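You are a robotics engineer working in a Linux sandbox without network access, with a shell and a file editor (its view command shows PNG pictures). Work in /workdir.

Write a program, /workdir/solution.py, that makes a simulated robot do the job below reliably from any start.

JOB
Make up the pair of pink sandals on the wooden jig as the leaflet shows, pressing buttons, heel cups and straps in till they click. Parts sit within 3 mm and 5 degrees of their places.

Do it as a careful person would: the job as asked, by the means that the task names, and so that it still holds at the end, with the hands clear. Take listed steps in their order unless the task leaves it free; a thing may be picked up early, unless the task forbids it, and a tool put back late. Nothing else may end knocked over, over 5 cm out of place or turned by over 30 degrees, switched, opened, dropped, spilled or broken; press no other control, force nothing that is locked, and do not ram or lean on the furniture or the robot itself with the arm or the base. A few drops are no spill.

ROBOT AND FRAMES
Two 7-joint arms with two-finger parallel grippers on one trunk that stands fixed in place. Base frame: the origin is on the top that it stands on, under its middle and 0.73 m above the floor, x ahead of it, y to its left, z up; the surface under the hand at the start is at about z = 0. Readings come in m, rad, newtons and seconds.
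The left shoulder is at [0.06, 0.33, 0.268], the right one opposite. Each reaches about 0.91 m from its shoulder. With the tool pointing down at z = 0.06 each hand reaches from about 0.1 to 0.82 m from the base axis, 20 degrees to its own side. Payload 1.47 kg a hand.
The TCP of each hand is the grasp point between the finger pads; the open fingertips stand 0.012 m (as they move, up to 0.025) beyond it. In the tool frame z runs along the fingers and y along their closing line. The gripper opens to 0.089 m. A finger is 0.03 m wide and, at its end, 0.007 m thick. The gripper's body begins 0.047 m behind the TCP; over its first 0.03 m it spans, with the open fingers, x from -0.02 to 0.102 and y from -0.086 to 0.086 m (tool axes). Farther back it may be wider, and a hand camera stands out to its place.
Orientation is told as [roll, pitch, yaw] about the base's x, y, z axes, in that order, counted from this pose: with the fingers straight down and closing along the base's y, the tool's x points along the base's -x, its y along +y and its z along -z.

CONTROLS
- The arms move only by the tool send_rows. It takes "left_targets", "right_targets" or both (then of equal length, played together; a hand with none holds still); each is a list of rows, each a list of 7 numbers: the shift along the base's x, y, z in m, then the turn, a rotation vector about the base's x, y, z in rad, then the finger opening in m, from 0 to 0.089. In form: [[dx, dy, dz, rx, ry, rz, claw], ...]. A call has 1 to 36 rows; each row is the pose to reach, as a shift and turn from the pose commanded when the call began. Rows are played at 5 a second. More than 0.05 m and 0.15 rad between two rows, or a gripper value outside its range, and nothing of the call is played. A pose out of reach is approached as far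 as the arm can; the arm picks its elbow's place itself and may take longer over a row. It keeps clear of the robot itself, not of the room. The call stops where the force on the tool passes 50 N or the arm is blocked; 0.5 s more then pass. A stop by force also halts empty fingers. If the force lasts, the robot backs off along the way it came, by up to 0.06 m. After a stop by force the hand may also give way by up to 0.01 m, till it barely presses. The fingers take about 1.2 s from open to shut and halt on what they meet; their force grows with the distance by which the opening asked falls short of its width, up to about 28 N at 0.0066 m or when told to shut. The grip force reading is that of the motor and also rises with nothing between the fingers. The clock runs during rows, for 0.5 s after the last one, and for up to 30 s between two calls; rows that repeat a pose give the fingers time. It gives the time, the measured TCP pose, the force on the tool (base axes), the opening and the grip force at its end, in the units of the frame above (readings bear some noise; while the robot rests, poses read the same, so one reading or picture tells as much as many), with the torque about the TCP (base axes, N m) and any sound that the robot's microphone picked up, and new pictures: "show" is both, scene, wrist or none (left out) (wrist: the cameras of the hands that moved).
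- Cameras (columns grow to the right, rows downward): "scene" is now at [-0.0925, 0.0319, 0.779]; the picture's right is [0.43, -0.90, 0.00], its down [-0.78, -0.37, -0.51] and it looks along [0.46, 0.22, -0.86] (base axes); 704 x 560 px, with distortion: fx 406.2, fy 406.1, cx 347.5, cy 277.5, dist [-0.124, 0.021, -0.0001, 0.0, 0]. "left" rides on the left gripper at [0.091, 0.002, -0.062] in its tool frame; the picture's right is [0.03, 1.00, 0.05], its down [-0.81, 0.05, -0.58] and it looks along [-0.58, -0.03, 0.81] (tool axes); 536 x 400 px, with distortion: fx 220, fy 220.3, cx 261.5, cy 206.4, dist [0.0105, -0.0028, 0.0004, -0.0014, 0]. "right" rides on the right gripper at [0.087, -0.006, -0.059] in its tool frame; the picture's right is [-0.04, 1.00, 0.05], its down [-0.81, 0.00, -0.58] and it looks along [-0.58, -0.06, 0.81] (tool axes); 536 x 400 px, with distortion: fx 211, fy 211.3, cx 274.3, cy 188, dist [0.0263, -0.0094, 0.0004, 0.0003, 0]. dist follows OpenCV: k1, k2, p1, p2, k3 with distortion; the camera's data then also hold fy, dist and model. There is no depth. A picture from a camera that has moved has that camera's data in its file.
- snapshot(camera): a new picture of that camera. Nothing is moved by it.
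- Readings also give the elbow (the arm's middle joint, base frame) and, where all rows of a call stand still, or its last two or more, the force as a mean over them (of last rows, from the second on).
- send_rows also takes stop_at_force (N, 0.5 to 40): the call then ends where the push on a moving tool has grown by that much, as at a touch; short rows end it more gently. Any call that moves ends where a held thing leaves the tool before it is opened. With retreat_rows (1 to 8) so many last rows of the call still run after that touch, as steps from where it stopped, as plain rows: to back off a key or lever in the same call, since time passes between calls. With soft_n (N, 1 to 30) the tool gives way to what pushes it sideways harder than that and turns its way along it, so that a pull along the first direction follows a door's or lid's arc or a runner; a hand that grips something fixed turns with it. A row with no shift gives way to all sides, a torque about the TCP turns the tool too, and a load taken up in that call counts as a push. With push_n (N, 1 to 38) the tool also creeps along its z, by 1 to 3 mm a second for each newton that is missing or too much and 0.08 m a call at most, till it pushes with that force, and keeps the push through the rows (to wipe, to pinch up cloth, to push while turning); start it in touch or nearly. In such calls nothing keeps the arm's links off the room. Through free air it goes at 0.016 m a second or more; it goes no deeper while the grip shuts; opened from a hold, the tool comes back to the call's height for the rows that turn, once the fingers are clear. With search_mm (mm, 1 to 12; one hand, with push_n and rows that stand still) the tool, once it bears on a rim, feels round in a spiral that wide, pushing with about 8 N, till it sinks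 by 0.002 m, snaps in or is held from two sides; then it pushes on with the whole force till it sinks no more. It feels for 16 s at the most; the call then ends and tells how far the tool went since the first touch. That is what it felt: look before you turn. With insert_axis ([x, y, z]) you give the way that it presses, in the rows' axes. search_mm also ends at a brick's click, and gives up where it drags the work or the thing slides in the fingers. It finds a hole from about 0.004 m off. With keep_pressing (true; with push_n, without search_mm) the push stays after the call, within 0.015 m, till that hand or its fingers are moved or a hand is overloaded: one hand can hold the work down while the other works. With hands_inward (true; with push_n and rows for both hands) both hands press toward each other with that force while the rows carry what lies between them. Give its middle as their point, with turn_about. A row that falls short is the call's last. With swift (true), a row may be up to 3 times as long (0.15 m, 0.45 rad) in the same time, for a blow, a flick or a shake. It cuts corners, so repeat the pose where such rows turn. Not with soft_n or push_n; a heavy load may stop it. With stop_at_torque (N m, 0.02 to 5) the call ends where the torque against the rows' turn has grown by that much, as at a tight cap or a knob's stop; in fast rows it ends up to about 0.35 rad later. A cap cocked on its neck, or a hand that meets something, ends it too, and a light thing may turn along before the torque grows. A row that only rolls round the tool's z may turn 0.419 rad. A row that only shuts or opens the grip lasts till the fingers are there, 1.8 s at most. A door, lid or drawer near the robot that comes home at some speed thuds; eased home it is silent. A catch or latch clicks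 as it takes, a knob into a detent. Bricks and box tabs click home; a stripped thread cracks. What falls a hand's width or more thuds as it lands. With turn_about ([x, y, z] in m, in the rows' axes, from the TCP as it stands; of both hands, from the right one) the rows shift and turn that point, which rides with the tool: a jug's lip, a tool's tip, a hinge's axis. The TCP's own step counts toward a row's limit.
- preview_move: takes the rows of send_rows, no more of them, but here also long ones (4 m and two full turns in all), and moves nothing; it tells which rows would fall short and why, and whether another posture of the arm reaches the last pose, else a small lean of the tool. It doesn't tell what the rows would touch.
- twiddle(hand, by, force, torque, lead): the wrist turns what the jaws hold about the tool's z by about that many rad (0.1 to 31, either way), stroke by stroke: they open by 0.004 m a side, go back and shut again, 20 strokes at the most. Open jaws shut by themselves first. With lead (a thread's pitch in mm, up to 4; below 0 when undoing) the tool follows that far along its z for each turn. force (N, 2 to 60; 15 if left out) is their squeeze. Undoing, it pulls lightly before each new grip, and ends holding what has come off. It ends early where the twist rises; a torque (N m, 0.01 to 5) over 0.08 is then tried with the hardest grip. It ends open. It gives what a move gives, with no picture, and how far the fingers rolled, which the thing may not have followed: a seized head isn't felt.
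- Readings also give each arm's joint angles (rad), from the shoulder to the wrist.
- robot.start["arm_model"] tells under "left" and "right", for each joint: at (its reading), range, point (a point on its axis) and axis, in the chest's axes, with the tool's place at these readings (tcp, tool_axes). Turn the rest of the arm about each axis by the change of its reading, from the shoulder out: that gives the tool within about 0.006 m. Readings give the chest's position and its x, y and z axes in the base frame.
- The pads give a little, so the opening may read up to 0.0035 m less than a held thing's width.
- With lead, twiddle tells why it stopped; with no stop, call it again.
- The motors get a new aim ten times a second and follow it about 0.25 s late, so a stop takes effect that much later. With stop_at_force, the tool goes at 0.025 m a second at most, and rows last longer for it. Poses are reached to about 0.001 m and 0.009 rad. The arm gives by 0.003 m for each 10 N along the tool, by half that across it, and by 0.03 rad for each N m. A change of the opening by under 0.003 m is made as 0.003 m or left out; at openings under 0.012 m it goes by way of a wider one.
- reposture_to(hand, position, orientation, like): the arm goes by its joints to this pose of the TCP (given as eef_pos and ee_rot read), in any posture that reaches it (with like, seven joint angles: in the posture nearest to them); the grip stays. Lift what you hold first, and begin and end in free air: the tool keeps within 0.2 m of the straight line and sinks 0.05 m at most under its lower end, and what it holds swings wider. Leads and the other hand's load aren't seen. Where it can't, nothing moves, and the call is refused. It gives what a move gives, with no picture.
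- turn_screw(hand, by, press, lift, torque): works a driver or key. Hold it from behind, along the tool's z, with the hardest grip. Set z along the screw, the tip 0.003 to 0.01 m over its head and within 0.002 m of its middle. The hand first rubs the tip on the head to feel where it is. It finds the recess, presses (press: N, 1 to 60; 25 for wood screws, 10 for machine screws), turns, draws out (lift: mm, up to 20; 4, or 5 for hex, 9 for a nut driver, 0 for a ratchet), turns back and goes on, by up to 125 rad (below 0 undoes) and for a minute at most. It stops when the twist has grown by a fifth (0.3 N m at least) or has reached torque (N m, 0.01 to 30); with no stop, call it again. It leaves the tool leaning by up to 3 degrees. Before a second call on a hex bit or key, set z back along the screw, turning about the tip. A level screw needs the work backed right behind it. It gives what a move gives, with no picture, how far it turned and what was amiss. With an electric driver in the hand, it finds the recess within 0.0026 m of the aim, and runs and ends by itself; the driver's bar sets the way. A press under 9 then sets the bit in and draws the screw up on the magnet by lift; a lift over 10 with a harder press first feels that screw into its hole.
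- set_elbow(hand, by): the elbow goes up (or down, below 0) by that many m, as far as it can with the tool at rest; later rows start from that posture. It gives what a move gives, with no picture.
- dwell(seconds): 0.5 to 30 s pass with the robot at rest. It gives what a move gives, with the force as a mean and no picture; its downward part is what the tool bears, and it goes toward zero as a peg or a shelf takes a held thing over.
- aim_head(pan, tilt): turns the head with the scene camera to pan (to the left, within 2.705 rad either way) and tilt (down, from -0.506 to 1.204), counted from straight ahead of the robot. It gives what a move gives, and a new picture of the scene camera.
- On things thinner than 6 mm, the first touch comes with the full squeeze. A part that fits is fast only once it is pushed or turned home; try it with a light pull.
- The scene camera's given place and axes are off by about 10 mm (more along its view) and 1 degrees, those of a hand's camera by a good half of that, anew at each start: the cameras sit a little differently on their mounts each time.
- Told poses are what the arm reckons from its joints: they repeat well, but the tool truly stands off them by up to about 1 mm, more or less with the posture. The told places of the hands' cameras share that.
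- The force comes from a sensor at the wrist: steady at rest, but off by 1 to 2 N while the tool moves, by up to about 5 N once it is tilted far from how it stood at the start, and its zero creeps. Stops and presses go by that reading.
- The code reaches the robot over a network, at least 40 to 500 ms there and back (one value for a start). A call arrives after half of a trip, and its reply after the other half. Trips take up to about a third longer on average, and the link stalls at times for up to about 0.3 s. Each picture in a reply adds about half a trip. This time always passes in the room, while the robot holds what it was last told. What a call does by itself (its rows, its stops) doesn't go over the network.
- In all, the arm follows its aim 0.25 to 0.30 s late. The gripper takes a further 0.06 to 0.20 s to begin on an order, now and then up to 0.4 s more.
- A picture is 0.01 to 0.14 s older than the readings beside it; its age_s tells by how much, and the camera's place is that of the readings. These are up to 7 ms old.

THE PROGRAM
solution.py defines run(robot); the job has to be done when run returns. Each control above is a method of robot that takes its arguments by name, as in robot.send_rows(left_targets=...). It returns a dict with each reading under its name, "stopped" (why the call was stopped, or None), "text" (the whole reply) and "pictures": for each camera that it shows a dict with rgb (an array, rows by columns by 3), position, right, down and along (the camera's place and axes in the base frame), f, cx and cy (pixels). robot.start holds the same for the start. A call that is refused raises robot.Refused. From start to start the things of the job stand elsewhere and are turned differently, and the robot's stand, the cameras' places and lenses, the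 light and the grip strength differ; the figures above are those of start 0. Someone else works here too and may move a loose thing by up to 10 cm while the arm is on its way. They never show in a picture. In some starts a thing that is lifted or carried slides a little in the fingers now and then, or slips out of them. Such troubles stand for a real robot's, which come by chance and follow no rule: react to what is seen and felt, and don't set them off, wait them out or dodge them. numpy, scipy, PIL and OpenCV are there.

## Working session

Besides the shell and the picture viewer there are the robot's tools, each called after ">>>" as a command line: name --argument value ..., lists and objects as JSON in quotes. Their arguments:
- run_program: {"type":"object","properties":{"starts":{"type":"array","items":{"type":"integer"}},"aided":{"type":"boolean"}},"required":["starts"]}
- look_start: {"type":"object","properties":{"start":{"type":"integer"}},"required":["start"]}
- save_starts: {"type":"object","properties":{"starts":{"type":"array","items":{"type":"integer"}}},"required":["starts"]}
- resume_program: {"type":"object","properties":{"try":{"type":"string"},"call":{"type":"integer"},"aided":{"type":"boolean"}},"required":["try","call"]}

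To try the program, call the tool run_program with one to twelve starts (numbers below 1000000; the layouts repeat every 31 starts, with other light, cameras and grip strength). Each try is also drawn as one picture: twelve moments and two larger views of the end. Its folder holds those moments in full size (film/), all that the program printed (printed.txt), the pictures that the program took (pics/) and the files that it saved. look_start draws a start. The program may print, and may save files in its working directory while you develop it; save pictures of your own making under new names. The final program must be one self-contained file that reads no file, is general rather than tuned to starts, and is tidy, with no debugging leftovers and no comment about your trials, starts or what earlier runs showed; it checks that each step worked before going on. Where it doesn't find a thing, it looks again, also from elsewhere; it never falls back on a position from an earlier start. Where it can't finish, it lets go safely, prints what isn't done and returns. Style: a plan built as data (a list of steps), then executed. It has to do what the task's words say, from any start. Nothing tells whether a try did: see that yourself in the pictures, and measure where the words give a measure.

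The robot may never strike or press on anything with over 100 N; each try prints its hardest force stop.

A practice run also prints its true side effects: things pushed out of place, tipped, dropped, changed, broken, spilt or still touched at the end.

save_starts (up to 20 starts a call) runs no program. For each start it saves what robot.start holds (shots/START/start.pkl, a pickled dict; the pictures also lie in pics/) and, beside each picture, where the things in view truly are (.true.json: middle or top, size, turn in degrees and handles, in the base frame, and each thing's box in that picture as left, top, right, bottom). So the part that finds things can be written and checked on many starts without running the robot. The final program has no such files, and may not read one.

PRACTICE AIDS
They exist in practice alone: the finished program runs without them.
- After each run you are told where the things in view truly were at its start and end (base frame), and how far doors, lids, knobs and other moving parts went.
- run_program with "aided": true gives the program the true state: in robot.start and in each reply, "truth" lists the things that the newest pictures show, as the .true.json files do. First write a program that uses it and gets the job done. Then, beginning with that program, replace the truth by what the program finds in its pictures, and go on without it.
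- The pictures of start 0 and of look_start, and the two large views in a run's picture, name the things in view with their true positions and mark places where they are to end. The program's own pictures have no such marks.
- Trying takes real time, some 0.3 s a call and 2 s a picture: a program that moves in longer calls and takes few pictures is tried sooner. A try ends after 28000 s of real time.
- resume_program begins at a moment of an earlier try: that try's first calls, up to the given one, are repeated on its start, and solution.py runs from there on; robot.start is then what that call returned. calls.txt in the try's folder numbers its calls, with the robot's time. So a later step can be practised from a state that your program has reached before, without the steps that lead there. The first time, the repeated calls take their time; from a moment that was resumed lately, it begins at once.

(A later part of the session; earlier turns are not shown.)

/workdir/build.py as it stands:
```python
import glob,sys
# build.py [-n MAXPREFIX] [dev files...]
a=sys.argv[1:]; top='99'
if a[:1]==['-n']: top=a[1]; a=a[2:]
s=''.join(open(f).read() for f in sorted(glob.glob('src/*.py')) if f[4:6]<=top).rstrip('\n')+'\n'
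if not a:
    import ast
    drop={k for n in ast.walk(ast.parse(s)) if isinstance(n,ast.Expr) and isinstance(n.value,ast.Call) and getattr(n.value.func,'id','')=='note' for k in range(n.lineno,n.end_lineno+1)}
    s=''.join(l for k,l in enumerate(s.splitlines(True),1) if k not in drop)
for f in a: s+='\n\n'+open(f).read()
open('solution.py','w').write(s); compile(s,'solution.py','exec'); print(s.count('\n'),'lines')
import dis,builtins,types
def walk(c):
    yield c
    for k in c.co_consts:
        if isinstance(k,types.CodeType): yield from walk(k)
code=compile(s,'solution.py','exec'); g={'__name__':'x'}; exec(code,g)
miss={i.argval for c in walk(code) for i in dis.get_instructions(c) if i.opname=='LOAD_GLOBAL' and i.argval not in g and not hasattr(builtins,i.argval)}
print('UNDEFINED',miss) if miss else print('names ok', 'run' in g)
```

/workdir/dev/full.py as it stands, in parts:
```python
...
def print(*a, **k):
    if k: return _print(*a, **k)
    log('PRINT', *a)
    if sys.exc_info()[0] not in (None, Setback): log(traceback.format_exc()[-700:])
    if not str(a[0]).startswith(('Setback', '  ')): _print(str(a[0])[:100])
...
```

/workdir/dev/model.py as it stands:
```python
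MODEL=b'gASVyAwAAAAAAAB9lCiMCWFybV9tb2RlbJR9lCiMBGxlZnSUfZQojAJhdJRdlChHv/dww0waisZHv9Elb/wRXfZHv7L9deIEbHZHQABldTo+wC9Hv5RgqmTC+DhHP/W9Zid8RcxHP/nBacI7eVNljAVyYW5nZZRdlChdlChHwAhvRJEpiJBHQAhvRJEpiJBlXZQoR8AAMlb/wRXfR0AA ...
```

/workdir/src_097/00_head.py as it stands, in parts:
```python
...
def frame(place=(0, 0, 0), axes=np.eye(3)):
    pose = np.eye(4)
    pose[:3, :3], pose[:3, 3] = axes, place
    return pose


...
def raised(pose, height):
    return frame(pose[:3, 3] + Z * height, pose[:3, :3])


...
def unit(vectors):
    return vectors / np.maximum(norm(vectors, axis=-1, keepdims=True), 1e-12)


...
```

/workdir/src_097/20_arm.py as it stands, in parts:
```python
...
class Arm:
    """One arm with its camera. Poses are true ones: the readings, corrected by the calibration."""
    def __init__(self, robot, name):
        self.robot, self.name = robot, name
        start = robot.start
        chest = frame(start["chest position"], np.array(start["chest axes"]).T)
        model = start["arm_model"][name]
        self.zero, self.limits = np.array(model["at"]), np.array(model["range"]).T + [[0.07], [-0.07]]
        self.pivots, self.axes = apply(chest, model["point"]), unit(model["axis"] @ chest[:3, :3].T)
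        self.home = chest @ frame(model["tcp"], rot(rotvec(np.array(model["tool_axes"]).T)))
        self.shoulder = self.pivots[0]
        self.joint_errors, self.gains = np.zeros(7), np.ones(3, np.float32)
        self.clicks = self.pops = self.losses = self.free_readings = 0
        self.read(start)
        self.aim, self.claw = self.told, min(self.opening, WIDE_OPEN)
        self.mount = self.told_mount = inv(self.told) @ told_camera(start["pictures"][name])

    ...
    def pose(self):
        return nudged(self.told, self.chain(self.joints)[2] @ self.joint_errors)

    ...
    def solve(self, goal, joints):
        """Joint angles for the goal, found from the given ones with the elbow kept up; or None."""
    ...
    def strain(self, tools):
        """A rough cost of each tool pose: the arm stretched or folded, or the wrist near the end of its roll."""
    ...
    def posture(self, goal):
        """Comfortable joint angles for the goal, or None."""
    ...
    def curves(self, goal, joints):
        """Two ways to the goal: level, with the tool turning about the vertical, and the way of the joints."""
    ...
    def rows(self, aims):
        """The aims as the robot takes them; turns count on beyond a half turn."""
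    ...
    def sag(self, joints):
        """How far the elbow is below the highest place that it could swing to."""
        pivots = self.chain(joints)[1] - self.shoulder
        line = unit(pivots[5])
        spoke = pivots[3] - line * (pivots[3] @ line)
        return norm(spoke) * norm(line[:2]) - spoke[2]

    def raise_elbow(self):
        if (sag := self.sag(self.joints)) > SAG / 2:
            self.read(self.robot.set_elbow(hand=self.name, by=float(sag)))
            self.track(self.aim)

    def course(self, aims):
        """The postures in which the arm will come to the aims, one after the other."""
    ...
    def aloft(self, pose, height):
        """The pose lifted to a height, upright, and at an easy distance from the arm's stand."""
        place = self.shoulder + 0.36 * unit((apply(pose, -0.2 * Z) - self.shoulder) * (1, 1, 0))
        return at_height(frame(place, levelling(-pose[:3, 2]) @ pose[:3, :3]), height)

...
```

>>> run_program --starts '[254,255]'

```text
start 254: the program ran to its end; ended at 1195 s after 896 calls; force stops 0; side effects: none; picture: runs/097_start254/film.png
truly, at the start (base frame, m): left black outsole middle [0.363, 0.556, 0.016], turned 14.0 degrees; left cork midsole middle [0.337, 0.671, 0.004], turned 3.0 degrees; left cream footbed middle [0.4, 0.761, 0.002], turned -11.0 degrees; right black outsole middle [0.323, 0.217, 0.016], turned 3.0 degrees; right cork midsole middle [0.303, 0.074, 0.004], turned -15.0 degrees; right cream footbed middle [0.232, -0.038, 0.002], turned 12.0 degrees; teal cushion button middle [0.203, 0.429, 0.003], turned -137.0 degrees; teal cushion button middle [0.161, 0.365, 0.003], turned 85.0 degrees; pink heel cup middle [0.506, 0.565, 0.023], turned -6.0 degrees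; pink buckle strap middle [0.197, 0.571, 0.007], turned 74.0 degrees; pink flower strap middle [0.601, 0.655, 0.008], turned -111.0 degrees; teal cushion button middle [0.182, 0.233, 0.003], turned 69.0 degrees; teal cushion button middle [0.254, 0.469, 0.003], turned 56.0 degrees; pink heel cup middle [0.539, -0.025, 0.019], turned 147.0 degrees; pink buckle strap middle [0.434, -0.068, 0.007], turned -2.0 degrees; pink flower strap middle [0.532, 0.091, 0.008], turned -97.0 degrees
truly, at the end (base frame, m): left black outsole middle [0.413, 0.441, 0.03], turned -5.0 degrees; left cork midsole middle [0.412, 0.441, 0.027], turned -5.0 degrees; left cream footbed middle [0.412, 0.441, 0.038], turned -5.0 degrees; right black outsole middle [0.401, 0.322, 0.03], turned -7.0 degrees; right cork midsole middle [0.4, 0.322, 0.027], turned -7.0 degrees; right cream footbed middle [0.4, 0.322, 0.038], turned -7.0 degrees; teal cushion button middle [0.431, 0.44, 0.048], turned -179.0 degrees; teal cushion button middle [0.419, 0.319, 0.048], turned -159.0 degrees; pink heel cup middle [0.355, 0.446, 0.056], turned -5.0 degrees; pink buckle strap middle [0.405, 0.444, 0.062], turned -5.0 degrees; pink flower strap middle [0.454, 0.436, 0.056], turned -6.0 degrees; teal cushion button middle [0.343, 0.328, 0.048], turned 143.0 degrees; teal cushion button middle [0.355, 0.446, 0.048], turned 39.0 degrees; pink heel cup middle [0.343, 0.328, 0.056], turned -7.0 degrees; pink buckle strap middle [0.393, 0.32, 0.062], turned -7.0 degrees; pink flower strap middle [0.442, 0.317, 0.056], turned -7.0 degrees
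Setback: stopped in row 13 (left hand): the held thing left the tool; the commanded pose is now the measured one
Both sandals are made up.

start 255: the program ran to its end; ended at 1013 s after 858 calls; force stops 0; side effects: none; picture: runs/097_start255/film.png
truly, at the start (base frame, m): left black outsole middle [0.347, 0.242, 0.014], turned 33.0 degrees; left cork midsole middle [0.254, 0.14, 0.003], turned 179.0 degrees; left cream footbed middle [0.339, 0.808, 0.001], turned -11.0 degrees; right black outsole middle [0.338, 0.581, 0.014], turned -14.0 degrees; right cork midsole middle [0.304, 0.023, 0.003], turned -1.0 degrees; right cream footbed middle [0.328, 0.677, 0.001], turned 168.0 degrees; teal cushion button middle [0.185, 0.552, 0.001], turned 5.0 degrees; teal cushion button middle [0.269, 0.425, 0.001], turned -91.0 degrees; pink heel cup middle [0.501, 0.612, 0.021], turned -4.0 degrees; pink buckle strap middle [0.511, 0.689, 0.026], turned -4.0 degrees; pink flower strap middle [0.569, 0.717, 0.009], turned 22.0 degrees; teal cushion button middle [0.192, 0.409, 0.001], turned -139.0 degrees; teal cushion button middle [0.196, 0.361, 0.001], turned 75.0 degrees; pink heel cup middle [0.562, 0.088, 0.016], turned 63.0 degrees; pink buckle strap middle [0.475, 0.14, 0.026], turned -4.0 degrees; pink flower strap middle [0.562, 0.004, 0.006], turned -136.0 degrees
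truly, at the end (base frame, m): left black outsole middle [0.412, 0.476, 0.027], turned -4.0 degrees; left cork midsole middle [0.412, 0.476, 0.025], turned -4.0 degrees; left cream footbed middle [0.412, 0.475, 0.035], turned -4.0 degrees; right black outsole middle [0.404, 0.364, 0.027], turned -4.0 degrees; right cork midsole middle [0.404, 0.364, 0.025], turned -5.0 degrees; right cream footbed middle [0.403, 0.364, 0.035], turned -5.0 degrees; teal cushion button middle [0.357, 0.48, 0.044], turned -4.0 degrees; teal cushion button middle [0.429, 0.475, 0.044], turned 115.0 degrees; pink heel cup middle [0.357, 0.48, 0.052], turned -4.0 degrees; pink buckle strap middle [0.405, 0.479, 0.057], turned 176.0 degrees; pink flower strap middle [0.451, 0.472, 0.052], turned -4.0 degrees; teal cushion button middle [0.42, 0.362, 0.044], turned 86.0 degrees; teal cushion button middle [0.349, 0.368, 0.044], turned 19.0 degrees; pink heel cup middle [0.349, 0.368, 0.052], turned -5.0 degrees; pink buckle strap middle [0.396, 0.362, 0.057], turned -5.0 degrees; pink flower strap middle [0.442, 0.361, 0.052], turned 175.0 degrees
Setback: the fingers didn't close on the button
Both sandals are made up.
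```

```bash
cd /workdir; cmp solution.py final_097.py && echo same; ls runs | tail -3
```

```text
same
096_start244
097_start254
097_start255
```

>>> run_program --starts '[256,257,258,259,260,261,262,263,264,265]'

```text
start 256: the program ran to its end; ended at 1152 s after 813 calls; force stops 0; side effects: none; picture: runs/098_start256/film.png
truly, at the start (base frame, m): left black outsole middle [0.273, 0.434, 0.019], turned 24.0 degrees; left cork midsole middle [0.407, 0.552, 0.007], turned -11.0 degrees; left cream footbed middle [0.241, -0.106, 0.005], turned -178.0 degrees; right black outsole middle [0.369, 0.101, 0.019], turned -17.0 degrees; right cork midsole middle [0.355, -0.009, 0.007], turned -10.0 degrees; right cream footbed middle [0.404, 0.663, 0.005], turned 157.0 degrees; teal cushion button middle [0.519, 0.407, 0.005], turned 88.0 degrees; teal cushion button middle [0.41, 0.414, 0.005], turned 122.0 degrees; pink heel cup middle [0.577, 0.431, 0.026], turned -11.0 degrees; pink buckle strap middle [0.794, 0.536, 0.01], turned 2.0 degrees; pink flower strap middle [0.711, 0.519, 0.01], turned 173.0 degrees; teal cushion button middle [0.215, 0.26, 0.005], turned 99.0 degrees; teal cushion button middle [0.294, 0.343, 0.005], turned 169.0 degrees; pink heel cup middle [0.506, 0.06, 0.026], turned -11.0 degrees; pink buckle strap middle [0.546, -0.056, 0.027], turned -18.0 degrees; pink flower strap middle [0.606, -0.147, 0.01], turned 72.0 degrees
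truly, at the end (base frame, m): left black outsole middle [0.476, 0.322, 0.034], turned -10.0 degrees; left cork midsole middle [0.476, 0.322, 0.031], turned -10.0 degrees; left cream footbed middle [0.476, 0.322, 0.042], turned -10.0 degrees; right black outsole middle [0.452, 0.198, 0.034], turned -11.0 degrees; right cork midsole middle [0.452, 0.198, 0.031], turned -11.0 degrees; right cream footbed middle [0.452, 0.198, 0.042], turned -12.0 degrees; teal cushion button middle [0.494, 0.319, 0.052], turned -45.0 degrees; teal cushion button middle [0.416, 0.333, 0.052], turned 85.0 degrees; pink heel cup middle [0.416, 0.333, 0.061], turned -10.0 degrees; pink buckle strap middle [0.469, 0.327, 0.067], turned -10.0 degrees; pink flower strap middle [0.519, 0.314, 0.061], turned 170.0 degrees; teal cushion button middle [0.393, 0.21, 0.052], turned -51.0 degrees; teal cushion button middle [0.471, 0.194, 0.052], turned 0.0 degrees; pink heel cup middle [0.393, 0.21, 0.061], turned -12.0 degrees; pink buckle strap middle [0.445, 0.197, 0.067], turned 168.0 degrees; pink flower strap middle [0.495, 0.19, 0.061], turned 169.0 degrees
Both sandals are made up.

start 257: the program ran to its end; ended at 1209 s after 916 calls; force stops 0; side effects: none; picture: runs/098_start257/film.png
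truly, at the start (base frame, m): left black outsole middle [0.299, 0.581, 0.011], turned -4.0 degrees; left cork midsole middle [0.237, 0.675, 0.0], turned -14.0 degrees; left cream footbed middle [0.409, 0.782, -0.002], turned 0.0 degrees; right black outsole middle [0.338, 0.217, 0.011], turned -8.0 degrees; right cork midsole middle [0.296, 0.092, 0.0], turned -1.0 degrees; right cream footbed middle [0.281, 0.008, -0.002], turned -18.0 degrees; teal cushion button middle [0.232, 0.381, -0.002], turned -136.0 degrees; teal cushion button middle [0.141, 0.491, -0.002], turned 3.0 degrees; pink heel cup middle [0.711, 0.641, 0.013], turned -81.0 degrees; pink buckle strap middle [0.616, 0.615, 0.002], turned 165.0 degrees; pink flower strap middle [0.635, 0.774, 0.003], turned 25.0 degrees; teal cushion button middle [0.172, 0.37, -0.002], turned 144.0 degrees; teal cushion button middle [0.177, 0.304, -0.002], turned -39.0 degrees; pink heel cup middle [0.474, 0.182, 0.018], turned -8.0 degrees; pink buckle strap middle [0.619, 0.065, 0.002], turned -69.0 degrees; pink flower strap middle [0.457, 0.016, 0.018], turned -8.0 degrees
truly, at the end (base frame, m): left black outsole middle [0.428, 0.443, 0.024], turned -7.0 degrees; left cork midsole middle [0.428, 0.443, 0.022], turned -7.0 degrees; left cream footbed middle [0.428, 0.444, 0.033], turned -7.0 degrees; right black outsole middle [0.412, 0.33, 0.024], turned -8.0 degrees; right cork midsole middle [0.412, 0.33, 0.022], turned -8.0 degrees; right cream footbed middle [0.411, 0.33, 0.033], turned -7.0 degrees; teal cushion button middle [0.445, 0.442, 0.042], turned -57.0 degrees; teal cushion button middle [0.372, 0.451, 0.042], turned 75.0 degrees; pink heel cup middle [0.372, 0.451, 0.05], turned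 -7.0 degrees; pink buckle strap middle [0.421, 0.447, 0.055], turned -7.0 degrees; pink flower strap middle [0.468, 0.439, 0.05], turned 174.0 degrees; teal cushion button middle [0.429, 0.327, 0.042], turned 171.0 degrees; teal cushion button middle [0.356, 0.337, 0.042], turned 98.0 degrees; pink heel cup middle [0.356, 0.337, 0.05], turned -7.0 degrees; pink buckle strap middle [0.404, 0.328, 0.055], turned -8.0 degrees; pink flower strap middle [0.452, 0.325, 0.05], turned -7.0 degrees
Both sandals are made up.

start 258: the program ran to its end; ended at 1149 s after 916 calls; force stops 0; side effects: none; picture: runs/098_start258/film.png
truly, at the start (base frame, m): left black outsole middle [0.36, 0.487, 0.016], turned -6.0 degrees; left cork midsole middle [0.244, 0.034, 0.005], turned 6.0 degrees; left cream footbed middle [0.469, 0.684, 0.003], turned 5.0 degrees; right black outsole middle [0.31, 0.14, 0.016], turned -11.0 degrees; right cork midsole middle [0.374, 0.581, 0.005], turned -11.0 degrees; right cream footbed middle [0.294, -0.104, 0.003], turned -12.0 degrees; teal cushion button middle [0.275, 0.389, 0.003], turned 74.0 degrees; teal cushion button middle [0.201, 0.461, 0.003], turned -115.0 degrees; pink heel cup middle [0.557, 0.476, 0.023], turned -10.0 degrees; pink buckle strap middle [0.577, 0.555, 0.029], turned -10.0 degrees; pink flower strap middle [0.676, 0.631, 0.008], turned -137.0 degrees; teal cushion button middle [0.201, 0.365, 0.003], turned -123.0 degrees; teal cushion button middle [0.162, 0.303, 0.003], turned -161.0 degrees; pink heel cup middle [0.649, -0.06, 0.019], turned -84.0 degrees; pink buckle strap middle [0.48, 0.013, 0.029], turned -10.0 degrees; pink flower strap middle [0.648, -0.141, 0.008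], turned -10.0 degrees
truly, at the end (base frame, m): left black outsole middle [0.454, 0.357, 0.03], turned -10.0 degrees; left cork midsole middle [0.453, 0.356, 0.028], turned -10.0 degrees; left cream footbed middle [0.453, 0.357, 0.039], turned -9.0 degrees; right black outsole middle [0.433, 0.241, 0.03], turned -11.0 degrees; right cork midsole middle [0.433, 0.241, 0.028], turned -12.0 degrees; right cream footbed middle [0.432, 0.241, 0.039], turned -12.0 degrees; teal cushion button middle [0.471, 0.354, 0.048], turned 84.0 degrees; teal cushion button middle [0.397, 0.367, 0.048], turned -104.0 degrees; pink heel cup middle [0.397, 0.366, 0.056], turned -9.0 degrees; pink buckle strap middle [0.447, 0.361, 0.062], turned -9.0 degrees; pink flower strap middle [0.494, 0.35, 0.056], turned -9.0 degrees; teal cushion button middle [0.45, 0.237, 0.048], turned -45.0 degrees; teal cushion button middle [0.377, 0.252, 0.048], turned -24.0 degrees; pink heel cup middle [0.377, 0.252, 0.056], turned -12.0 degrees; pink buckle strap middle [0.425, 0.239, 0.062], turned -11.0 degrees; pink flower strap middle [0.473, 0.233, 0.056], turned -12.0 degrees
Setback: the fingers didn't close on the midsole
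Setback: the arm fell short
Setback: a pose is beyond the left arm's reach
Both sandals are made up.

start 259: the program ran to its end; ended at 1082 s after 806 calls; force stops 0; side effects: none; picture: runs/098_start259/film.png
truly, at the start (base frame, m): left black outsole middle [0.379, 0.204, 0.012], turned 167.0 degrees; left cork midsole middle [0.448, 0.626, 0.0], turned -10.0 degrees; left cream footbed middle [0.525, 0.767, -0.002], turned -126.0 degrees; right black outsole middle [0.441, 0.533, 0.012], turned 160.0 degrees; right cork midsole middle [0.283, 0.064, 0.0], turned -11.0 degrees; right cream footbed middle [0.186, -0.026, -0.002], turned -22.0 degrees; teal cushion button middle [0.337, 0.424, -0.002], turned -136.0 degrees; teal cushion button middle [0.203, 0.441, -0.002], turned -18.0 degrees; pink heel cup middle [0.596, 0.515, 0.02], turned -13.0 degrees; pink buckle strap middle [0.664, 0.773, 0.003], turned -93.0 degrees; pink flower strap middle [0.64, 0.689, 0.019], turned -13.0 degrees; teal cushion button middle [0.286, 0.505, -0.002], turned 49.0 degrees; teal cushion button middle [0.187, 0.375, -0.002], turned -92.0 degrees; pink heel cup middle [0.628, 0.037, 0.015], turned -24.0 degrees; pink buckle strap middle [0.501, 0.061, 0.025], turned -13.0 degrees; pink flower strap middle [0.649, -0.08, 0.004], turned -52.0 degrees
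truly, at the end (base frame, m): left black outsole middle [0.491, 0.408, 0.027], turned -12.0 degrees; left cork midsole middle [0.491, 0.408, 0.024], turned -12.0 degrees; left cream footbed middle [0.49, 0.408, 0.036], turned -12.0 degrees; right black outsole middle [0.463, 0.287, 0.027], turned -12.0 degrees; right cork midsole middle [0.463, 0.287, 0.024], turned -12.0 degrees; right cream footbed middle [0.463, 0.287, 0.036], turned -12.0 degrees; teal cushion button middle [0.481, 0.283, 0.046], turned -92.0 degrees; teal cushion button middle [0.509, 0.405, 0.046], turned -13.0 degrees; pink heel cup middle [0.431, 0.421, 0.054], turned -12.0 degrees; pink buckle strap middle [0.483, 0.413, 0.06], turned -12.0 degrees; pink flower strap middle [0.533, 0.399, 0.054], turned -12.0 degrees; teal cushion button middle [0.431, 0.421, 0.046], turned 86.0 degrees; teal cushion button middle [0.404, 0.3, 0.046], turned -46.0 degrees; pink heel cup middle [0.404, 0.299, 0.054], turned -12.0 degrees; pink buckle strap middle [0.455, 0.286, 0.06], turned -12.0 degrees; pink flower strap middle [0.505, 0.278, 0.054], turned 168.0 degrees
Both sandals are made up.

start 260: the program ran to its end; ended at 1400 s after 1150 calls; force stops 1, the hardest at 78 N; side effects: none; picture: runs/098_start260/film.png
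truly, at the start (base frame, m): left black outsole middle [0.297, 0.235, 0.008], turned 4.0 degrees; left cork midsole middle [0.22, 0.317, -0.003], turned 26.0 degrees; left cream footbed middle [0.252, 0.438, -0.005], turned 5.0 degrees; right black outsole middle [0.305, -0.113, 0.008], turned -13.0 degrees; right cork midsole middle [0.315, -0.229, -0.003], turned 28.0 degrees; right cream footbed middle [0.233, -0.347, -0.005], turned -12.0 degrees; teal cushion button middle [0.136, 0.196, -0.005], turned 27.0 degrees; teal cushion button middle [0.103, 0.054, -0.005], turned -72.0 degrees; pink heel cup middle [0.434, 0.257, 0.015], turned 4.0 degrees; pink buckle strap middle [0.561, 0.427, 0.0], turned -120.0 degrees; pink flower strap middle [0.515, 0.354, 0.0], turned -51.0 degrees; teal cushion button middle [0.162, -0.036, -0.005], turned 145.0 degrees; teal cushion button middle [0.087, -0.027, -0.005], turned 81.0 degrees; pink heel cup middle [0.575, -0.184, 0.011], turned 128.0 degrees; pink buckle strap middle [0.491, -0.381, 0.0], turned -144.0 degrees; pink flower strap middle [0.657, -0.298, 0.0], turned 82.0 degrees
truly, at the end (base frame, m): left black outsole middle [0.362, 0.116, 0.022], turned 5.0 degrees; left cork midsole middle [0.362, 0.115, 0.019], turned 5.0 degrees; left cream footbed middle [0.362, 0.116, 0.03], turned 5.0 degrees; right black outsole middle [0.371, 0.0, 0.022], turned 3.0 degrees; right cork midsole middle [0.37, 0.0, 0.019], turned 3.0 degrees; right cream footbed middle [0.37, -0.001, 0.03], turned 3.0 degrees; teal cushion button middle [0.306, 0.111, 0.04], turned 74.0 degrees; teal cushion button middle [0.38, 0.118, 0.04], turned 55.0 degrees; pink heel cup middle [0.306, 0.111, 0.048], turned 5.0 degrees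; pink buckle strap middle [0.355, 0.118, 0.053], turned 6.0 degrees; pink flower strap middle [0.403, 0.119, 0.047], turned 6.0 degrees; teal cushion button middle [0.314, -0.004, 0.04], turned 99.0 degrees; teal cushion button middle [0.388, 0.0, 0.04], turned 142.0 degrees; pink heel cup middle [0.314, -0.004, 0.048], turned 3.0 degrees; pink buckle strap middle [0.363, -0.004, 0.053], turned -177.0 degrees; pink flower strap middle [0.411, 0.002, 0.047], turned 3.0 degrees
Setback: the footbed has left the fingers
Setback: stopped in row 12 (right hand): the held thing left the tool; the commanded pose is now the measured one
Setback: stopped in row 9 (right hand): the held thing left the tool; the commanded pose is now the measured one
Both sandals are made up.

start 261: the program ran to its end; ended at 1193 s after 919 calls; force stops 0; side effects: none; picture: runs/098_start261/film.png
truly, at the start (base frame, m): left black outsole middle [0.332, -0.119, 0.011], turned 18.0 degrees; left cork midsole middle [0.296, 0.349, 0.0], turned 1.0 degrees; left cream footbed middle [0.332, 0.441, -0.002], turned -19.0 degrees; right black outsole middle [0.312, 0.263, 0.011], turned -12.0 degrees; right cork midsole middle [0.195, -0.218, 0.0], turned -11.0 degrees; right cream footbed middle [0.225, -0.338, -0.002], turned 4.0 degrees; teal cushion button middle [0.07, -0.047, -0.002], turned -48.0 degrees; teal cushion button middle [0.236, 0.215, -0.002], turned -66.0 degrees; pink heel cup middle [0.472, 0.263, 0.017], turned -4.0 degrees; pink buckle strap middle [0.593, 0.328, 0.002], turned 37.0 degrees; pink flower strap middle [0.616, 0.432, 0.003], turned 100.0 degrees; teal cushion button middle [0.151, -0.007, -0.002], turned 58.0 degrees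; teal cushion button middle [0.183, 0.041, -0.002], turned -4.0 degrees; pink heel cup middle [0.544, -0.191, 0.013], turned -12.0 degrees; pink buckle strap middle [0.446, -0.21, 0.022], turned -4.0 degrees; pink flower strap middle [0.517, -0.317, 0.003], turned 173.0 degrees
truly, at the end (base frame, m): left black outsole middle [0.382, 0.126, 0.024], turned -4.0 degrees; left cork midsole middle [0.382, 0.126, 0.021], turned -4.0 degrees; left cream footbed middle [0.382, 0.126, 0.032], turned -3.0 degrees; right black outsole middle [0.375, 0.014, 0.024], turned -4.0 degrees; right cork midsole middle [0.376, 0.013, 0.021], turned -4.0 degrees; right cream footbed middle [0.376, 0.013, 0.032], turned -4.0 degrees; teal cushion button middle [0.321, 0.017, 0.041], turned 154.0 degrees; teal cushion button middle [0.328, 0.13, 0.041], turned -129.0 degrees; pink heel cup middle [0.328, 0.13, 0.049], turned -4.0 degrees; pink buckle strap middle [0.376, 0.13, 0.053], turned 177.0 degrees; pink flower strap middle [0.422, 0.124, 0.048], turned 176.0 degrees; teal cushion button middle [0.392, 0.012, 0.041], turned 147.0 degrees; teal cushion button middle [0.399, 0.125, 0.041], turned -9.0 degrees; pink heel cup middle [0.322, 0.016, 0.049], turned -4.0 degrees; pink buckle strap middle [0.369, 0.011, 0.053], turned -4.0 degrees; pink flower strap middle [0.415, 0.011, 0.048], turned -4.0 degrees
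Both sandals are made up.

start 262: the program ran to its end; ended at 997 s after 808 calls; force stops 0; side effects: none; picture: runs/098_start262/film.png
truly, at the start (base frame, m): left black outsole middle [0.196, 0.169, 0.011], turned 12.0 degrees; left cork midsole middle [0.279, 0.322, 0.0], turned -1.0 degrees; left cream footbed middle [0.208, 0.464, -0.002], turned -83.0 degrees; right black outsole middle [0.343, -0.171, 0.011], turned 8.0 degrees; right cork midsole middle [0.14, -0.192, 0.0], turned 23.0 degrees; right cream footbed middle [0.358, -0.357, -0.002], turned 14.0 degrees; teal cushion button middle [0.316, -0.256, -0.002], turned 81.0 degrees; teal cushion button middle [0.207, -0.015, -0.002], turned -95.0 degrees; pink heel cup middle [0.53, 0.365, 0.013], turned 164.0 degrees; pink buckle strap middle [0.413, 0.329, 0.022], turned 8.0 degrees; pink flower strap middle [0.3, 0.42, 0.003], turned -158.0 degrees; teal cushion button middle [0.14, -0.096, -0.002], turned 76.0 degrees; teal cushion button middle [0.252, -0.081, -0.002], turned 117.0 degrees; pink heel cup middle [0.473, -0.14, 0.017], turned 8.0 degrees; pink buckle strap middle [0.64, -0.263, 0.002], turned 25.0 degrees; pink flower strap middle [0.403, -0.255, 0.003], turned -123.0 degrees
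truly, at the end (base frame, m): left black outsole middle [0.358, 0.1, 0.024], turned 8.0 degrees; left cork midsole middle [0.358, 0.099, 0.021], turned 8.0 degrees; left cream footbed middle [0.357, 0.1, 0.032], turned 9.0 degrees; right black outsole middle [0.373, -0.011, 0.024], turned 8.0 degrees; right cork midsole middle [0.374, -0.011, 0.021], turned 7.0 degrees; right cream footbed middle [0.373, -0.011, 0.032], turned 8.0 degrees; teal cushion button middle [0.319, -0.019, 0.041], turned 67.0 degrees; teal cushion button middle [0.303, 0.092, 0.041], turned -43.0 degrees; pink heel cup middle [0.303, 0.092, 0.049], turned 8.0 degrees; pink buckle strap middle [0.35, 0.102, 0.054], turned 8.0 degrees; pink flower strap middle [0.397, 0.106, 0.048], turned 9.0 degrees; teal cushion button middle [0.39, -0.009, 0.041], turned 19.0 degrees; teal cushion button middle [0.375, 0.103, 0.041], turned 167.0 degrees; pink heel cup middle [0.319, -0.019, 0.049], turned 8.0 degrees; pink buckle strap middle [0.367, -0.015, 0.054], turned 8.0 degrees; pink flower strap middle [0.412, -0.005, 0.048], turned 8.0 degrees
Both sandals are made up.

start 263: the program ran to its end; ended at 1884 s after 1689 calls; force stops 0; side effects: none; picture: runs/098_start263/film.png
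truly, at the start (base frame, m): left black outsole middle [0.372, 0.558, 0.017], turned -6.0 degrees; left cork midsole middle [0.4, 0.769, 0.005], turned -5.0 degrees; left cream footbed middle [0.237, -0.007, 0.003], turned -13.0 degrees; right black outsole middle [0.289, 0.228, 0.017], turned -12.0 degrees; right cork midsole middle [0.368, 0.678, 0.005], turned 167.0 degrees; right cream footbed middle [0.329, 0.121, 0.003], turned 0.0 degrees; teal cushion button middle [0.154, 0.5, 0.003], turned -151.0 degrees; teal cushion button middle [0.179, 0.352, 0.003], turned -172.0 degrees; pink heel cup middle [0.531, 0.547, 0.024], turned -8.0 degrees; pink buckle strap middle [0.723, 0.626, 0.008], turned -29.0 degrees; pink flower strap middle [0.56, 0.726, 0.024], turned -8.0 degrees; teal cushion button middle [0.282, 0.512, 0.003], turned -80.0 degrees; teal cushion button middle [0.185, 0.159, 0.003], turned -179.0 degrees; pink heel cup middle [0.584, 0.079, 0.02], turned 54.0 degrees; pink buckle strap middle [0.445, -0.093, 0.008], turned 149.0 degrees; pink flower strap middle [0.596, -0.045, 0.008], turned 76.0 degrees
truly, at the end (base frame, m): left black outsole middle [0.434, 0.433, 0.032], turned -8.0 degrees; left cork midsole middle [0.434, 0.433, 0.029], turned -8.0 degrees; left cream footbed middle [0.434, 0.433, 0.04], turned -8.0 degrees; right black outsole middle [0.418, 0.309, 0.032], turned -7.0 degrees; right cork midsole middle [0.418, 0.309, 0.029], turned -7.0 degrees; right cream footbed middle [0.417, 0.31, 0.04], turned -7.0 degrees; teal cushion button middle [0.453, 0.431, 0.05], turned 144.0 degrees; teal cushion button middle [0.437, 0.307, 0.05], turned -125.0 degrees; pink heel cup middle [0.374, 0.441, 0.059], turned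 -8.0 degrees; pink buckle strap middle [0.722, 0.624, 0.008], turned -26.0 degrees; pink flower strap middle [0.56, 0.726, 0.024], turned -8.0 degrees; teal cushion button middle [0.357, 0.316, 0.05], turned 142.0 degrees; pink heel cup middle [0.357, 0.316, 0.059], turned -7.0 degrees; pink buckle strap middle [0.445, -0.093, 0.008], turned 149.0 degrees; pink flower strap middle [0.596, -0.045, 0.008], turned 76.0 degrees; sandal leaflet middle [0.66, 0.346, 0.131], turned -101.0 degrees
Setback: stopped in row 3 (left hand): the held thing left the tool; the commanded pose is now the measured one
Setback: stopped in row 1 (left hand): the held thing left the tool; the commanded pose is now the measured one
Setback: stopped in row 2 (left hand): the held thing left the tool; the commanded pose is now the measured one
Setback: stopped in row 2 (left hand): the held thing left the tool; the commanded pose is now the measured one
Setback: stopped in row 2 (left hand): the held thing left the tool; the commanded pose is now the measured one
Setback: the left arm finds no way up
Setback: the left arm finds no way up
Setback: a sandal can't be made out on the jig
Setback: the left arm finds no way up
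Setback: a sandal can't be made out on the jig
Setback: the left arm finds no way up
Setback: a sandal can't be made out on the jig
Setback: the left arm finds no way up
Setback: a sandal can't be made out on the jig
Setback: the left arm finds no way up
Setback: a sandal can't be made out on the jig
Setback: the left arm finds no way up
Setback: the left arm finds no way up
Setback: a sandal can't be made out on the jig
Setback: the left arm finds no way up
Setback: a sandal can't be made out on the jig
Setback: the left arm finds no way up
Setback: a sandal can't be made out on the jig
Setback: the left arm finds no way up
Setback: a sandal can't be made out on the jig
Setback: the left arm finds no way up
Setback: a sandal can't be made out on the jig
Setback: the left arm finds no way up
Setback: the left arm finds no way up
Setback: a sandal can't be made out on the jig
Setback: the left arm finds no way up
Setback: a sandal can't be made out on the jig
Setback: the left arm finds no way up
Setback: a sandal can't be made out on the jig
Setback: the left arm finds no way up
Not done: place the buckle strap of the left sandal; press the buckle strap of the left sandal; place the buckle strap of the right sandal; press the buckle strap of the right sandal; place the flower strap of the left sandal; press the flower strap of the left sandal; place the flower strap of the right sandal; press the flower strap of the right sandal; inspect the outsole of the left sandal; inspect the outsole of the right sandal

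start 264: the program ran to its end; ended at 1271 s after 1045 calls; force stops 0; side effects: none; picture: runs/098_start264/film.png
truly, at the start (base frame, m): left black outsole middle [0.41, 0.46, 0.015], turned 8.0 degrees; left cork midsole middle [0.417, 0.564, 0.004], turned 5.0 degrees; left cream footbed middle [0.304, 0.711, 0.002], turned -177.0 degrees; right black outsole middle [0.359, 0.128, 0.015], turned -4.0 degrees; right cork midsole middle [0.275, -0.12, 0.004], turned -19.0 degrees; right cream footbed middle [0.281, 0.0, 0.002], turned -20.0 degrees; teal cushion button middle [0.149, 0.241, 0.003], turned -42.0 degrees; teal cushion button middle [0.265, 0.474, 0.003], turned -13.0 degrees; pink heel cup middle [0.545, 0.48, 0.022], turned -8.0 degrees; pink buckle strap middle [0.642, 0.544, 0.007], turned -60.0 degrees; pink flower strap middle [0.661, 0.663, 0.008], turned 155.0 degrees; teal cushion button middle [0.203, 0.377, 0.003], turned 53.0 degrees; teal cushion button middle [0.293, 0.28, 0.003], turned -11.0 degrees; pink heel cup middle [0.487, 0.089, 0.022], turned -8.0 degrees; pink buckle strap middle [0.481, 0.012, 0.027], turned -8.0 degrees; pink flower strap middle [0.526, -0.171, 0.008], turned 68.0 degrees
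truly, at the end (base frame, m): left black outsole middle [0.444, 0.351, 0.028], turned -8.0 degrees; left cork midsole middle [0.444, 0.351, 0.026], turned -8.0 degrees; left cream footbed middle [0.444, 0.351, 0.036], turned -8.0 degrees; right black outsole middle [0.428, 0.241, 0.028], turned -9.0 degrees; right cork midsole middle [0.428, 0.241, 0.026], turned -9.0 degrees; right cream footbed middle [0.427, 0.24, 0.036], turned -9.0 degrees; teal cushion button middle [0.374, 0.248, 0.045], turned 115.0 degrees; teal cushion button middle [0.39, 0.36, 0.045], turned -28.0 degrees; pink heel cup middle [0.39, 0.36, 0.053], turned -8.0 degrees; pink buckle strap middle [0.438, 0.355, 0.058], turned 172.0 degrees; pink flower strap middle [0.483, 0.345, 0.053], turned 172.0 degrees; teal cushion button middle [0.461, 0.349, 0.045], turned -101.0 degrees; teal cushion button middle [0.445, 0.238, 0.045], turned 175.0 degrees; pink heel cup middle [0.374, 0.248, 0.053], turned -9.0 degrees; pink buckle strap middle [0.42, 0.239, 0.058], turned -9.0 degrees; pink flower strap middle [0.467, 0.235, 0.053], turned -9.0 degrees
Setback: stopped in row 2 (left hand): the held thing left the tool; the commanded pose is now the measured one
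Setback: the midsole or something beside it stopped the fingers
Setback: the button has left the fingers
Setback: stopped in row 14 (left hand): the held thing left the tool; the commanded pose is now the measured one
Setback: the left arm finds no way up
Both sandals are made up.

start 265: the program ran to its end; ended at 1396 s after 1132 calls; force stops 0; side effects: none; picture: runs/098_start265/film.png
truly, at the start (base frame, m): left black outsole middle [0.448, 0.567, 0.017], turned -8.0 degrees; left cork midsole middle [0.507, 0.767, 0.006], turned 168.0 degrees; left cream footbed middle [0.391, 0.67, 0.004], turned 4.0 degrees; right black outsole middle [0.384, 0.213, 0.017], turned -15.0 degrees; right cork midsole middle [0.37, 0.115, 0.006], turned -18.0 degrees; right cream footbed middle [0.255, 0.011, 0.004], turned -5.0 degrees; teal cushion button middle [0.245, 0.344, 0.004], turned -2.0 degrees; teal cushion button middle [0.268, 0.566, 0.004], turned 29.0 degrees; pink heel cup middle [0.603, 0.561, 0.024], turned -11.0 degrees; pink buckle strap middle [0.752, 0.612, 0.008], turned -27.0 degrees; pink flower strap middle [0.771, 0.707, 0.009], turned -82.0 degrees; teal cushion button middle [0.32, 0.408, 0.004], turned -120.0 degrees; teal cushion button middle [0.237, 0.439, 0.004], turned 74.0 degrees; pink heel cup middle [0.659, -0.004, 0.02], turned -1.0 degrees; pink buckle strap middle [0.677, 0.087, 0.008], turned 152.0 degrees; pink flower strap middle [0.143, 0.198, 0.009], turned -124.0 degrees
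truly, at the end (base frame, m): left black outsole middle [0.497, 0.445, 0.031], turned -11.0 degrees; left cork midsole middle [0.497, 0.444, 0.028], turned -11.0 degrees; left cream footbed middle [0.497, 0.445, 0.039], turned -11.0 degrees; right black outsole middle [0.474, 0.33, 0.031], turned -12.0 degrees; right cork midsole middle [0.474, 0.329, 0.028], turned -12.0 degrees; right cream footbed middle [0.473, 0.33, 0.039], turned -12.0 degrees; teal cushion button middle [0.417, 0.341, 0.049], turned -95.0 degrees; teal cushion button middle [0.441, 0.456, 0.049], turned -153.0 degrees; pink heel cup middle [0.441, 0.456, 0.057], turned -11.0 degrees; pink buckle strap middle [0.491, 0.449, 0.062], turned 169.0 degrees; pink flower strap middle [0.538, 0.437, 0.057], turned 169.0 degrees; teal cushion button middle [0.491, 0.325, 0.049], turned 110.0 degrees; teal cushion button middle [0.515, 0.442, 0.049], turned -100.0 degrees; pink heel cup middle [0.418, 0.341, 0.057], turned -12.0 degrees; pink buckle strap middle [0.466, 0.328, 0.062], turned -13.0 degrees; pink flower strap middle [0.514, 0.321, 0.057], turned 167.0 degrees
Setback: stopped in row 5 (left hand): the held thing left the tool; the commanded pose is now the measured one
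Setback: the button wasn't where it was expected
Setback: stopped in row 6 (left hand): the held thing left the tool; the commanded pose is now the measured one
Setback: the heel cup wasn't where it was expected
Setback: the buckle strap had to be pushed into the open
Setback: the flower strap had to be pushed into the open
Setback: stopped in row 1 (left hand): the held thing left the tool; the commanded pose is now the measured one
Both sandals are made up.
```

```bash
cd /workdir; python - <<'E'
L=[l.split() for l in open('runs/098_start263/calls.txt')]
import itertools
out=[]
for k,g in itertools.groupby(L,key=lambda l:l[3]):
    g=list(g);out.append((int(g[0][0]),g[0][1],k[:4],len(g)))
i=next(i for i,o in enumerate(out) if o[2]=='prev' and o[3]>2 and o[0]>600)
print(out[i-25:i+40])
E
sed -n 140,156p src/20_arm.py; sed -n '/def sag/,$p' src/20_arm.py
```

```text
[(711, '1106.9', 'send', 5), (716, '1115.2', 'snap', 1), (717, '1117.1', 'send', 1), (718, '1117.6', 'prev', 1), (719, '1119.0', 'send', 5), (724, '1125.8', 'prev', 1), (725, '1134.8', 'send', 3), (728, '1139.3', 'snap', 1), (729, '1141.1', 'send', 1), (730, '1141.6', 'prev', 1), (731, '1143.4', 'send', 6), (737, '1152.2', 'snap', 1), (738, '1153.1', 'prev', 1), (739, '1160.1', 'send', 1), (740, '1161.7', 'set_', 1), (741, '1162.3', 'prev', 1), (742, '1165.7', 'send', 1), (743, '1166.1', 'snap', 1), (744, '1168.0', 'send', 1), (745, '1168.4', 'snap', 1), (746, '1170.0', 'send', 7), (753, '1179.4', 'snap', 1), (754, '1181.2', 'send', 1), (755, '1181.8', 'prev', 1), (756, '1183.2', 'send', 8), (764, '1199.9', 'prev', 3), (767, '1203.3', 'send', 1), (768, '1206.7', 'repo', 1), (769, '1207.2', 'prev', 2), (771, '1212.0', 'send', 2), (773, '1214.0', 'snap', 1), (774, '1215.5', 'send', 1), (775, '1215.9', 'prev',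 1), (776, '1217.7', 'send', 6), (782, '1226.5', 'snap', 1), (783, '1229.8', 'set_', 1), (784, '1230.4', 'prev', 2), (786, '1232.8', 'send', 1), (787, '1233.7', 'prev', 1), (788, '1238.1', 'send', 4), (792, '1243.6', 'prev', 897), (1689, '1883.4', 'send', 1)]
            lengths = np.maximum(norm(steps[:, :3], axis=1) / pace, norm(steps[:, 3:], axis=1) / 0.145) + 1e-6
            ends = np.r_[0, np.cumsum(lengths)]
            for station in np.linspace(0, ends[-1], int(ends[-1]) + 2)[1:]:
                k = np.searchsorted(ends, station) - 1
                aims.append(nudged(knots[k], steps[k] * (station - ends[k]) / lengths[k]))
        return aims[1:] or aims

    def rows(self, aims):
        """The aims as the robot takes them; turns count on beyond a half turn."""
        rows, last = [], np.zeros(3)
        for aim in aims:
            shift, turn = np.split(gap(aim, self.aim), 2)
            last = turn - 2 * np.pi * unit(turn) * (norm(turn - last) > np.pi)
            rows.append([*shift.tolist(), *last.tolist(), self.claw])
        return {self.name + "_targets": rows}

    def move(self, *legs, claw=None, pace=0.048, rest=0, **options):
    def sag(self, joints):
        """How far the elbow is below the highest place that it could swing to."""
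        pivots = self.chain(joints)[1] - self.shoulder
        line = unit(pivots[5])
        spoke = pivots[3] - line * (pivots[3] @ line)
        return norm(spoke) * norm(line[:2]) - spoke[2]

    def raise_elbow(self):
        if (sag := self.sag(self.joints)) > SAG / 2:
            self.read(self.robot.set_elbow(hand=self.name, by=float(sag)))
            self.track(self.aim)

    def course(self, aims):
        """The postures in which the arm will come to the aims, one after the other."""
        joints, postures = self.joints, []
        for aim in aims:
            for _ in range(2):
                tool, _, jacobian = self.chain(joints)
                joints = joints + np.linalg.pinv(jacobian, 1e-3) @ gap(aim, tool)
            postures.append(joints)
        return postures

    def stretch(self, postures):
        """The postures up to that in which the elbow, which drifts on the way, needs raising."""
        limit = self.sag(self.joints) + SAG
        return postures[:next((k for k, joints in enumerate(postures, 1) if self.sag(joints) > limit), None)]

    def cruise(self, legs, pace):
        """Goes along the legs for one stretch; tells whether it arrived."""
        aims = self.aims(legs, pace)
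        count = len(self.stretch(self.course(aims)))
        if not self.play(aims[:count]):
            raise Setback(self.stopped)
        return count == len(aims)

    def can_follow(self, *legs):
        aims = self.aims(legs, 0.048)
        return "fall short" not in self.robot.preview_move(**self.rows(aims[::-(len(aims) // 36 + 1)][::-1]))["text"]

    def keeps_posture(self, legs, joints):
        """Whether the legs neither let the elbow droop onto the bench nor turn the wrist over, unless that is meant."""
        postures = self.course(self.aims(legs, 0.048))
        tool, pivots, jacobian = self.chain(last := self.stretch(postures)[-1])
        droops = self.sag(last) > 1.5 * SAG and tool[2, 3] < 0.2 and pivots[3, 2] - HOUSING * jacobian[5, 3] < 0.29
        return not droops and (flipped(joints) or not flipped(postures[-1]))

    def reposture(self, goal, joints):
        """Goes to the goal by the joints, into the posture nearest to the given one."""
        angles = Rotation.from_matrix(goal[:3, :3] @ DOWN).as_euler("xyz")
        self.read(self.robot.reposture_to(hand=self.name, position=goal[:3, 3].tolist(),
                                          orientation=angles.tolist(), like=joints.tolist()))
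        self.aim, self.free_readings = goal, 2

    def swing(self, goal, joints):
        """Changes the posture; if need be in steps with the upper arm nearly plumb, where the shoulder turns freely."""
        try:
            self.reposture(goal, joints)
        except self.robot.Refused:
            first, last = ((q[0], np.copysign(0.2, q[1]), q[2], 1.6, 0, 1.7, q[6]) for q in (self.joints, joints))
            for between in np.linspace(first, last, 6):
                self.reposture(self.chain(between)[0], between)
            self.reposture(goal, joints)

    def lookout(self, heading, distance, turn, lean, height):
        """A tool pose by its place about the arm's stand; angles are in degrees."""
        place = self.shoulder * (1, 1, 0) + rot(Z * heading * DEG) @ (distance, 0, height)
        return frame(place, rot(Z * (heading + turn) * DEG) @ rot(Y * lean * DEG) @ DOWN)

    def aloft(self, pose, height):
        """The pose lifted to a height, upright, and at an easy distance from the arm's stand."""
        place = self.shoulder + 0.36 * unit((apply(pose, -0.2 * Z) - self.shoulder) * (1, 1, 0))
        return at_height(frame(place, levelling(-pose[:3, 2]) @ pose[:3, :3]), height)

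    def facing(self, target, distance, yaw, lean):
        """The tool pose in which the camera looks at the target, leaning from straight down toward yaw."""
        axis = self.mount[:3, 2]
        turn = rot(Z * yaw) @ rot(Y * (np.arctan2(-axis[0], axis[2]) - lean)) @ DOWN
        return frame(target - turn @ apply(self.mount, Z * distance), turn)

    def look(self):
        return View(self, self.robot.snapshot(camera=self.name)["pictures"][self.name])
```

View /workdir/runs/098_start263/film.png

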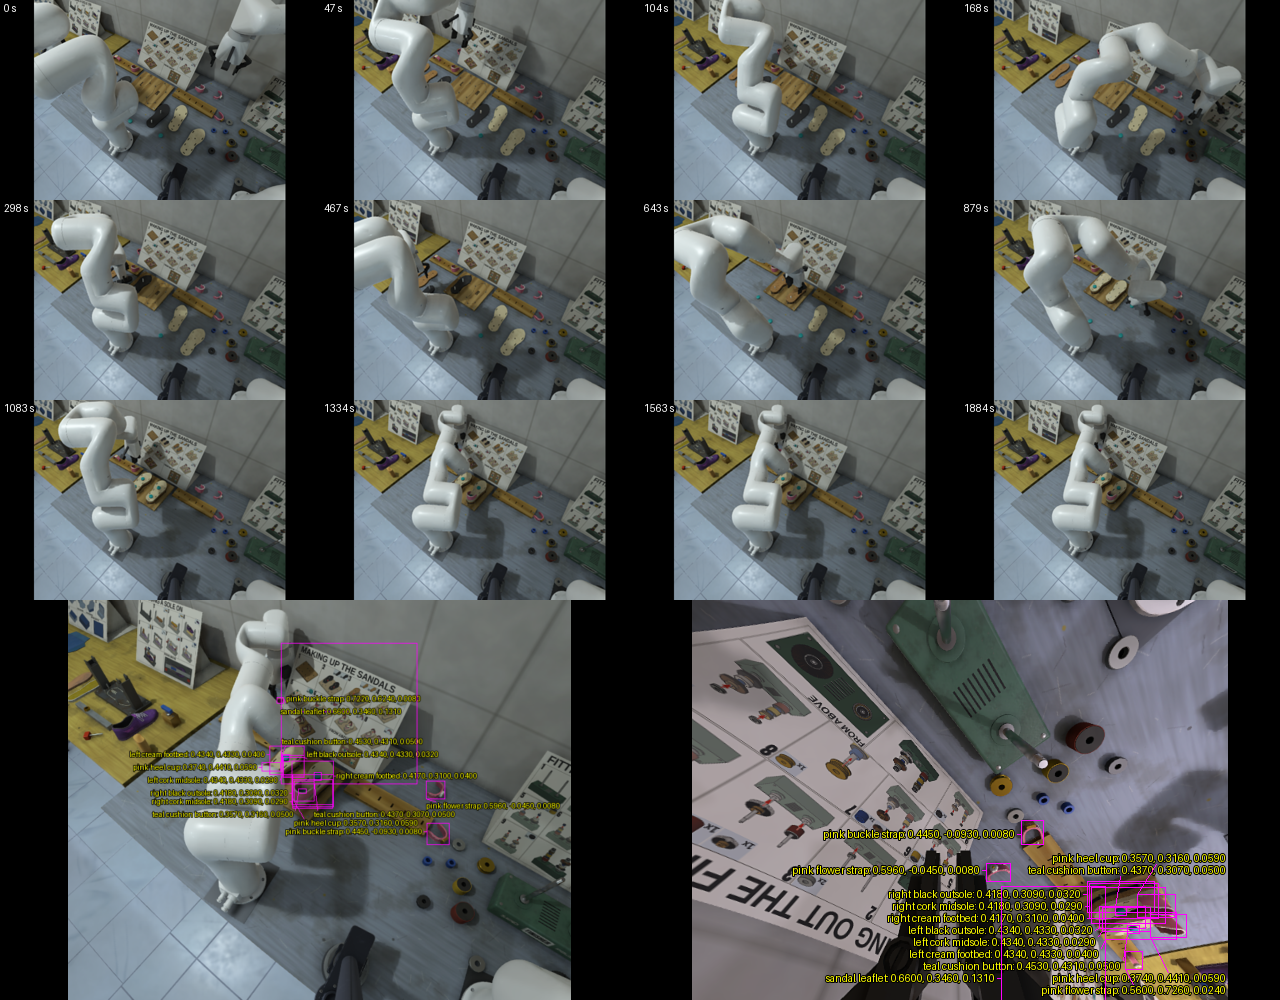

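```bash
cd /workdir && cat > dev/stuck.py <<'E'
def note(*a, **k): pass
def run(robot):
    import pickle, base64
    np.set_printoptions(suppress=True, precision=3, linewidth=200)
    start = dict(pickle.loads(base64.b64decode(MODEL)))
    r = robot.dwell(seconds=0.5)
    pics = {h: robot.snapshot(camera=h)['pictures'][h] for h in ('left', 'right')}
    robot.start = {**start, **r, 'pictures': pics, 'arm_model': robot.start.get('arm_model', start['arm_model'])}
    a = Arm(robot, 'left')
    def state(tag):
        print(tag, a.joints, a.pose[:3, 3], a.pose[:3, 2], 'strain', a.strain(a.pose), 'sag', round(a.sag(a.joints), 3), 'post', a.posture(a.pose))
    def pv(tag, *legs, pace=0.048):
        aims = a.aims(legs, pace)[:36]
        print('  ', tag, len(aims), robot.preview_move(**a.rows(aims))['text'][:330].replace('\n', ' | '))
    def probes():
        inward = unit((a.shoulder - a.pose[:3, 3]) * (1, 1, 0))
        pv('still', a.pose); pv('up', raised(a.pose, 0.05)); pv('in', frame(inward * 0.05) @ a.pose); pv('in slow', frame(inward * 0.05) @ a.pose, pace=0.01)
        pv('in+up', raised(frame(inward * 0.05) @ a.pose, 0.05))
        up = a.aloft(a.pose, 0.34); q = a.solve(up, a.joints); print('  aloft', q)
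        if q is not None:
            for c in a.curves(up, q): pv('curve', c); print('     course', a.course(a.aims([c], .048))[0], a.course(a.aims([c], .048))[-1])
    state('now'); probes()
    a.raise_elbow(); state('elbow'); probes()
E
python build.py dev/model.py dev/stuck.py
```

```text
2261 lines
names ok True
```

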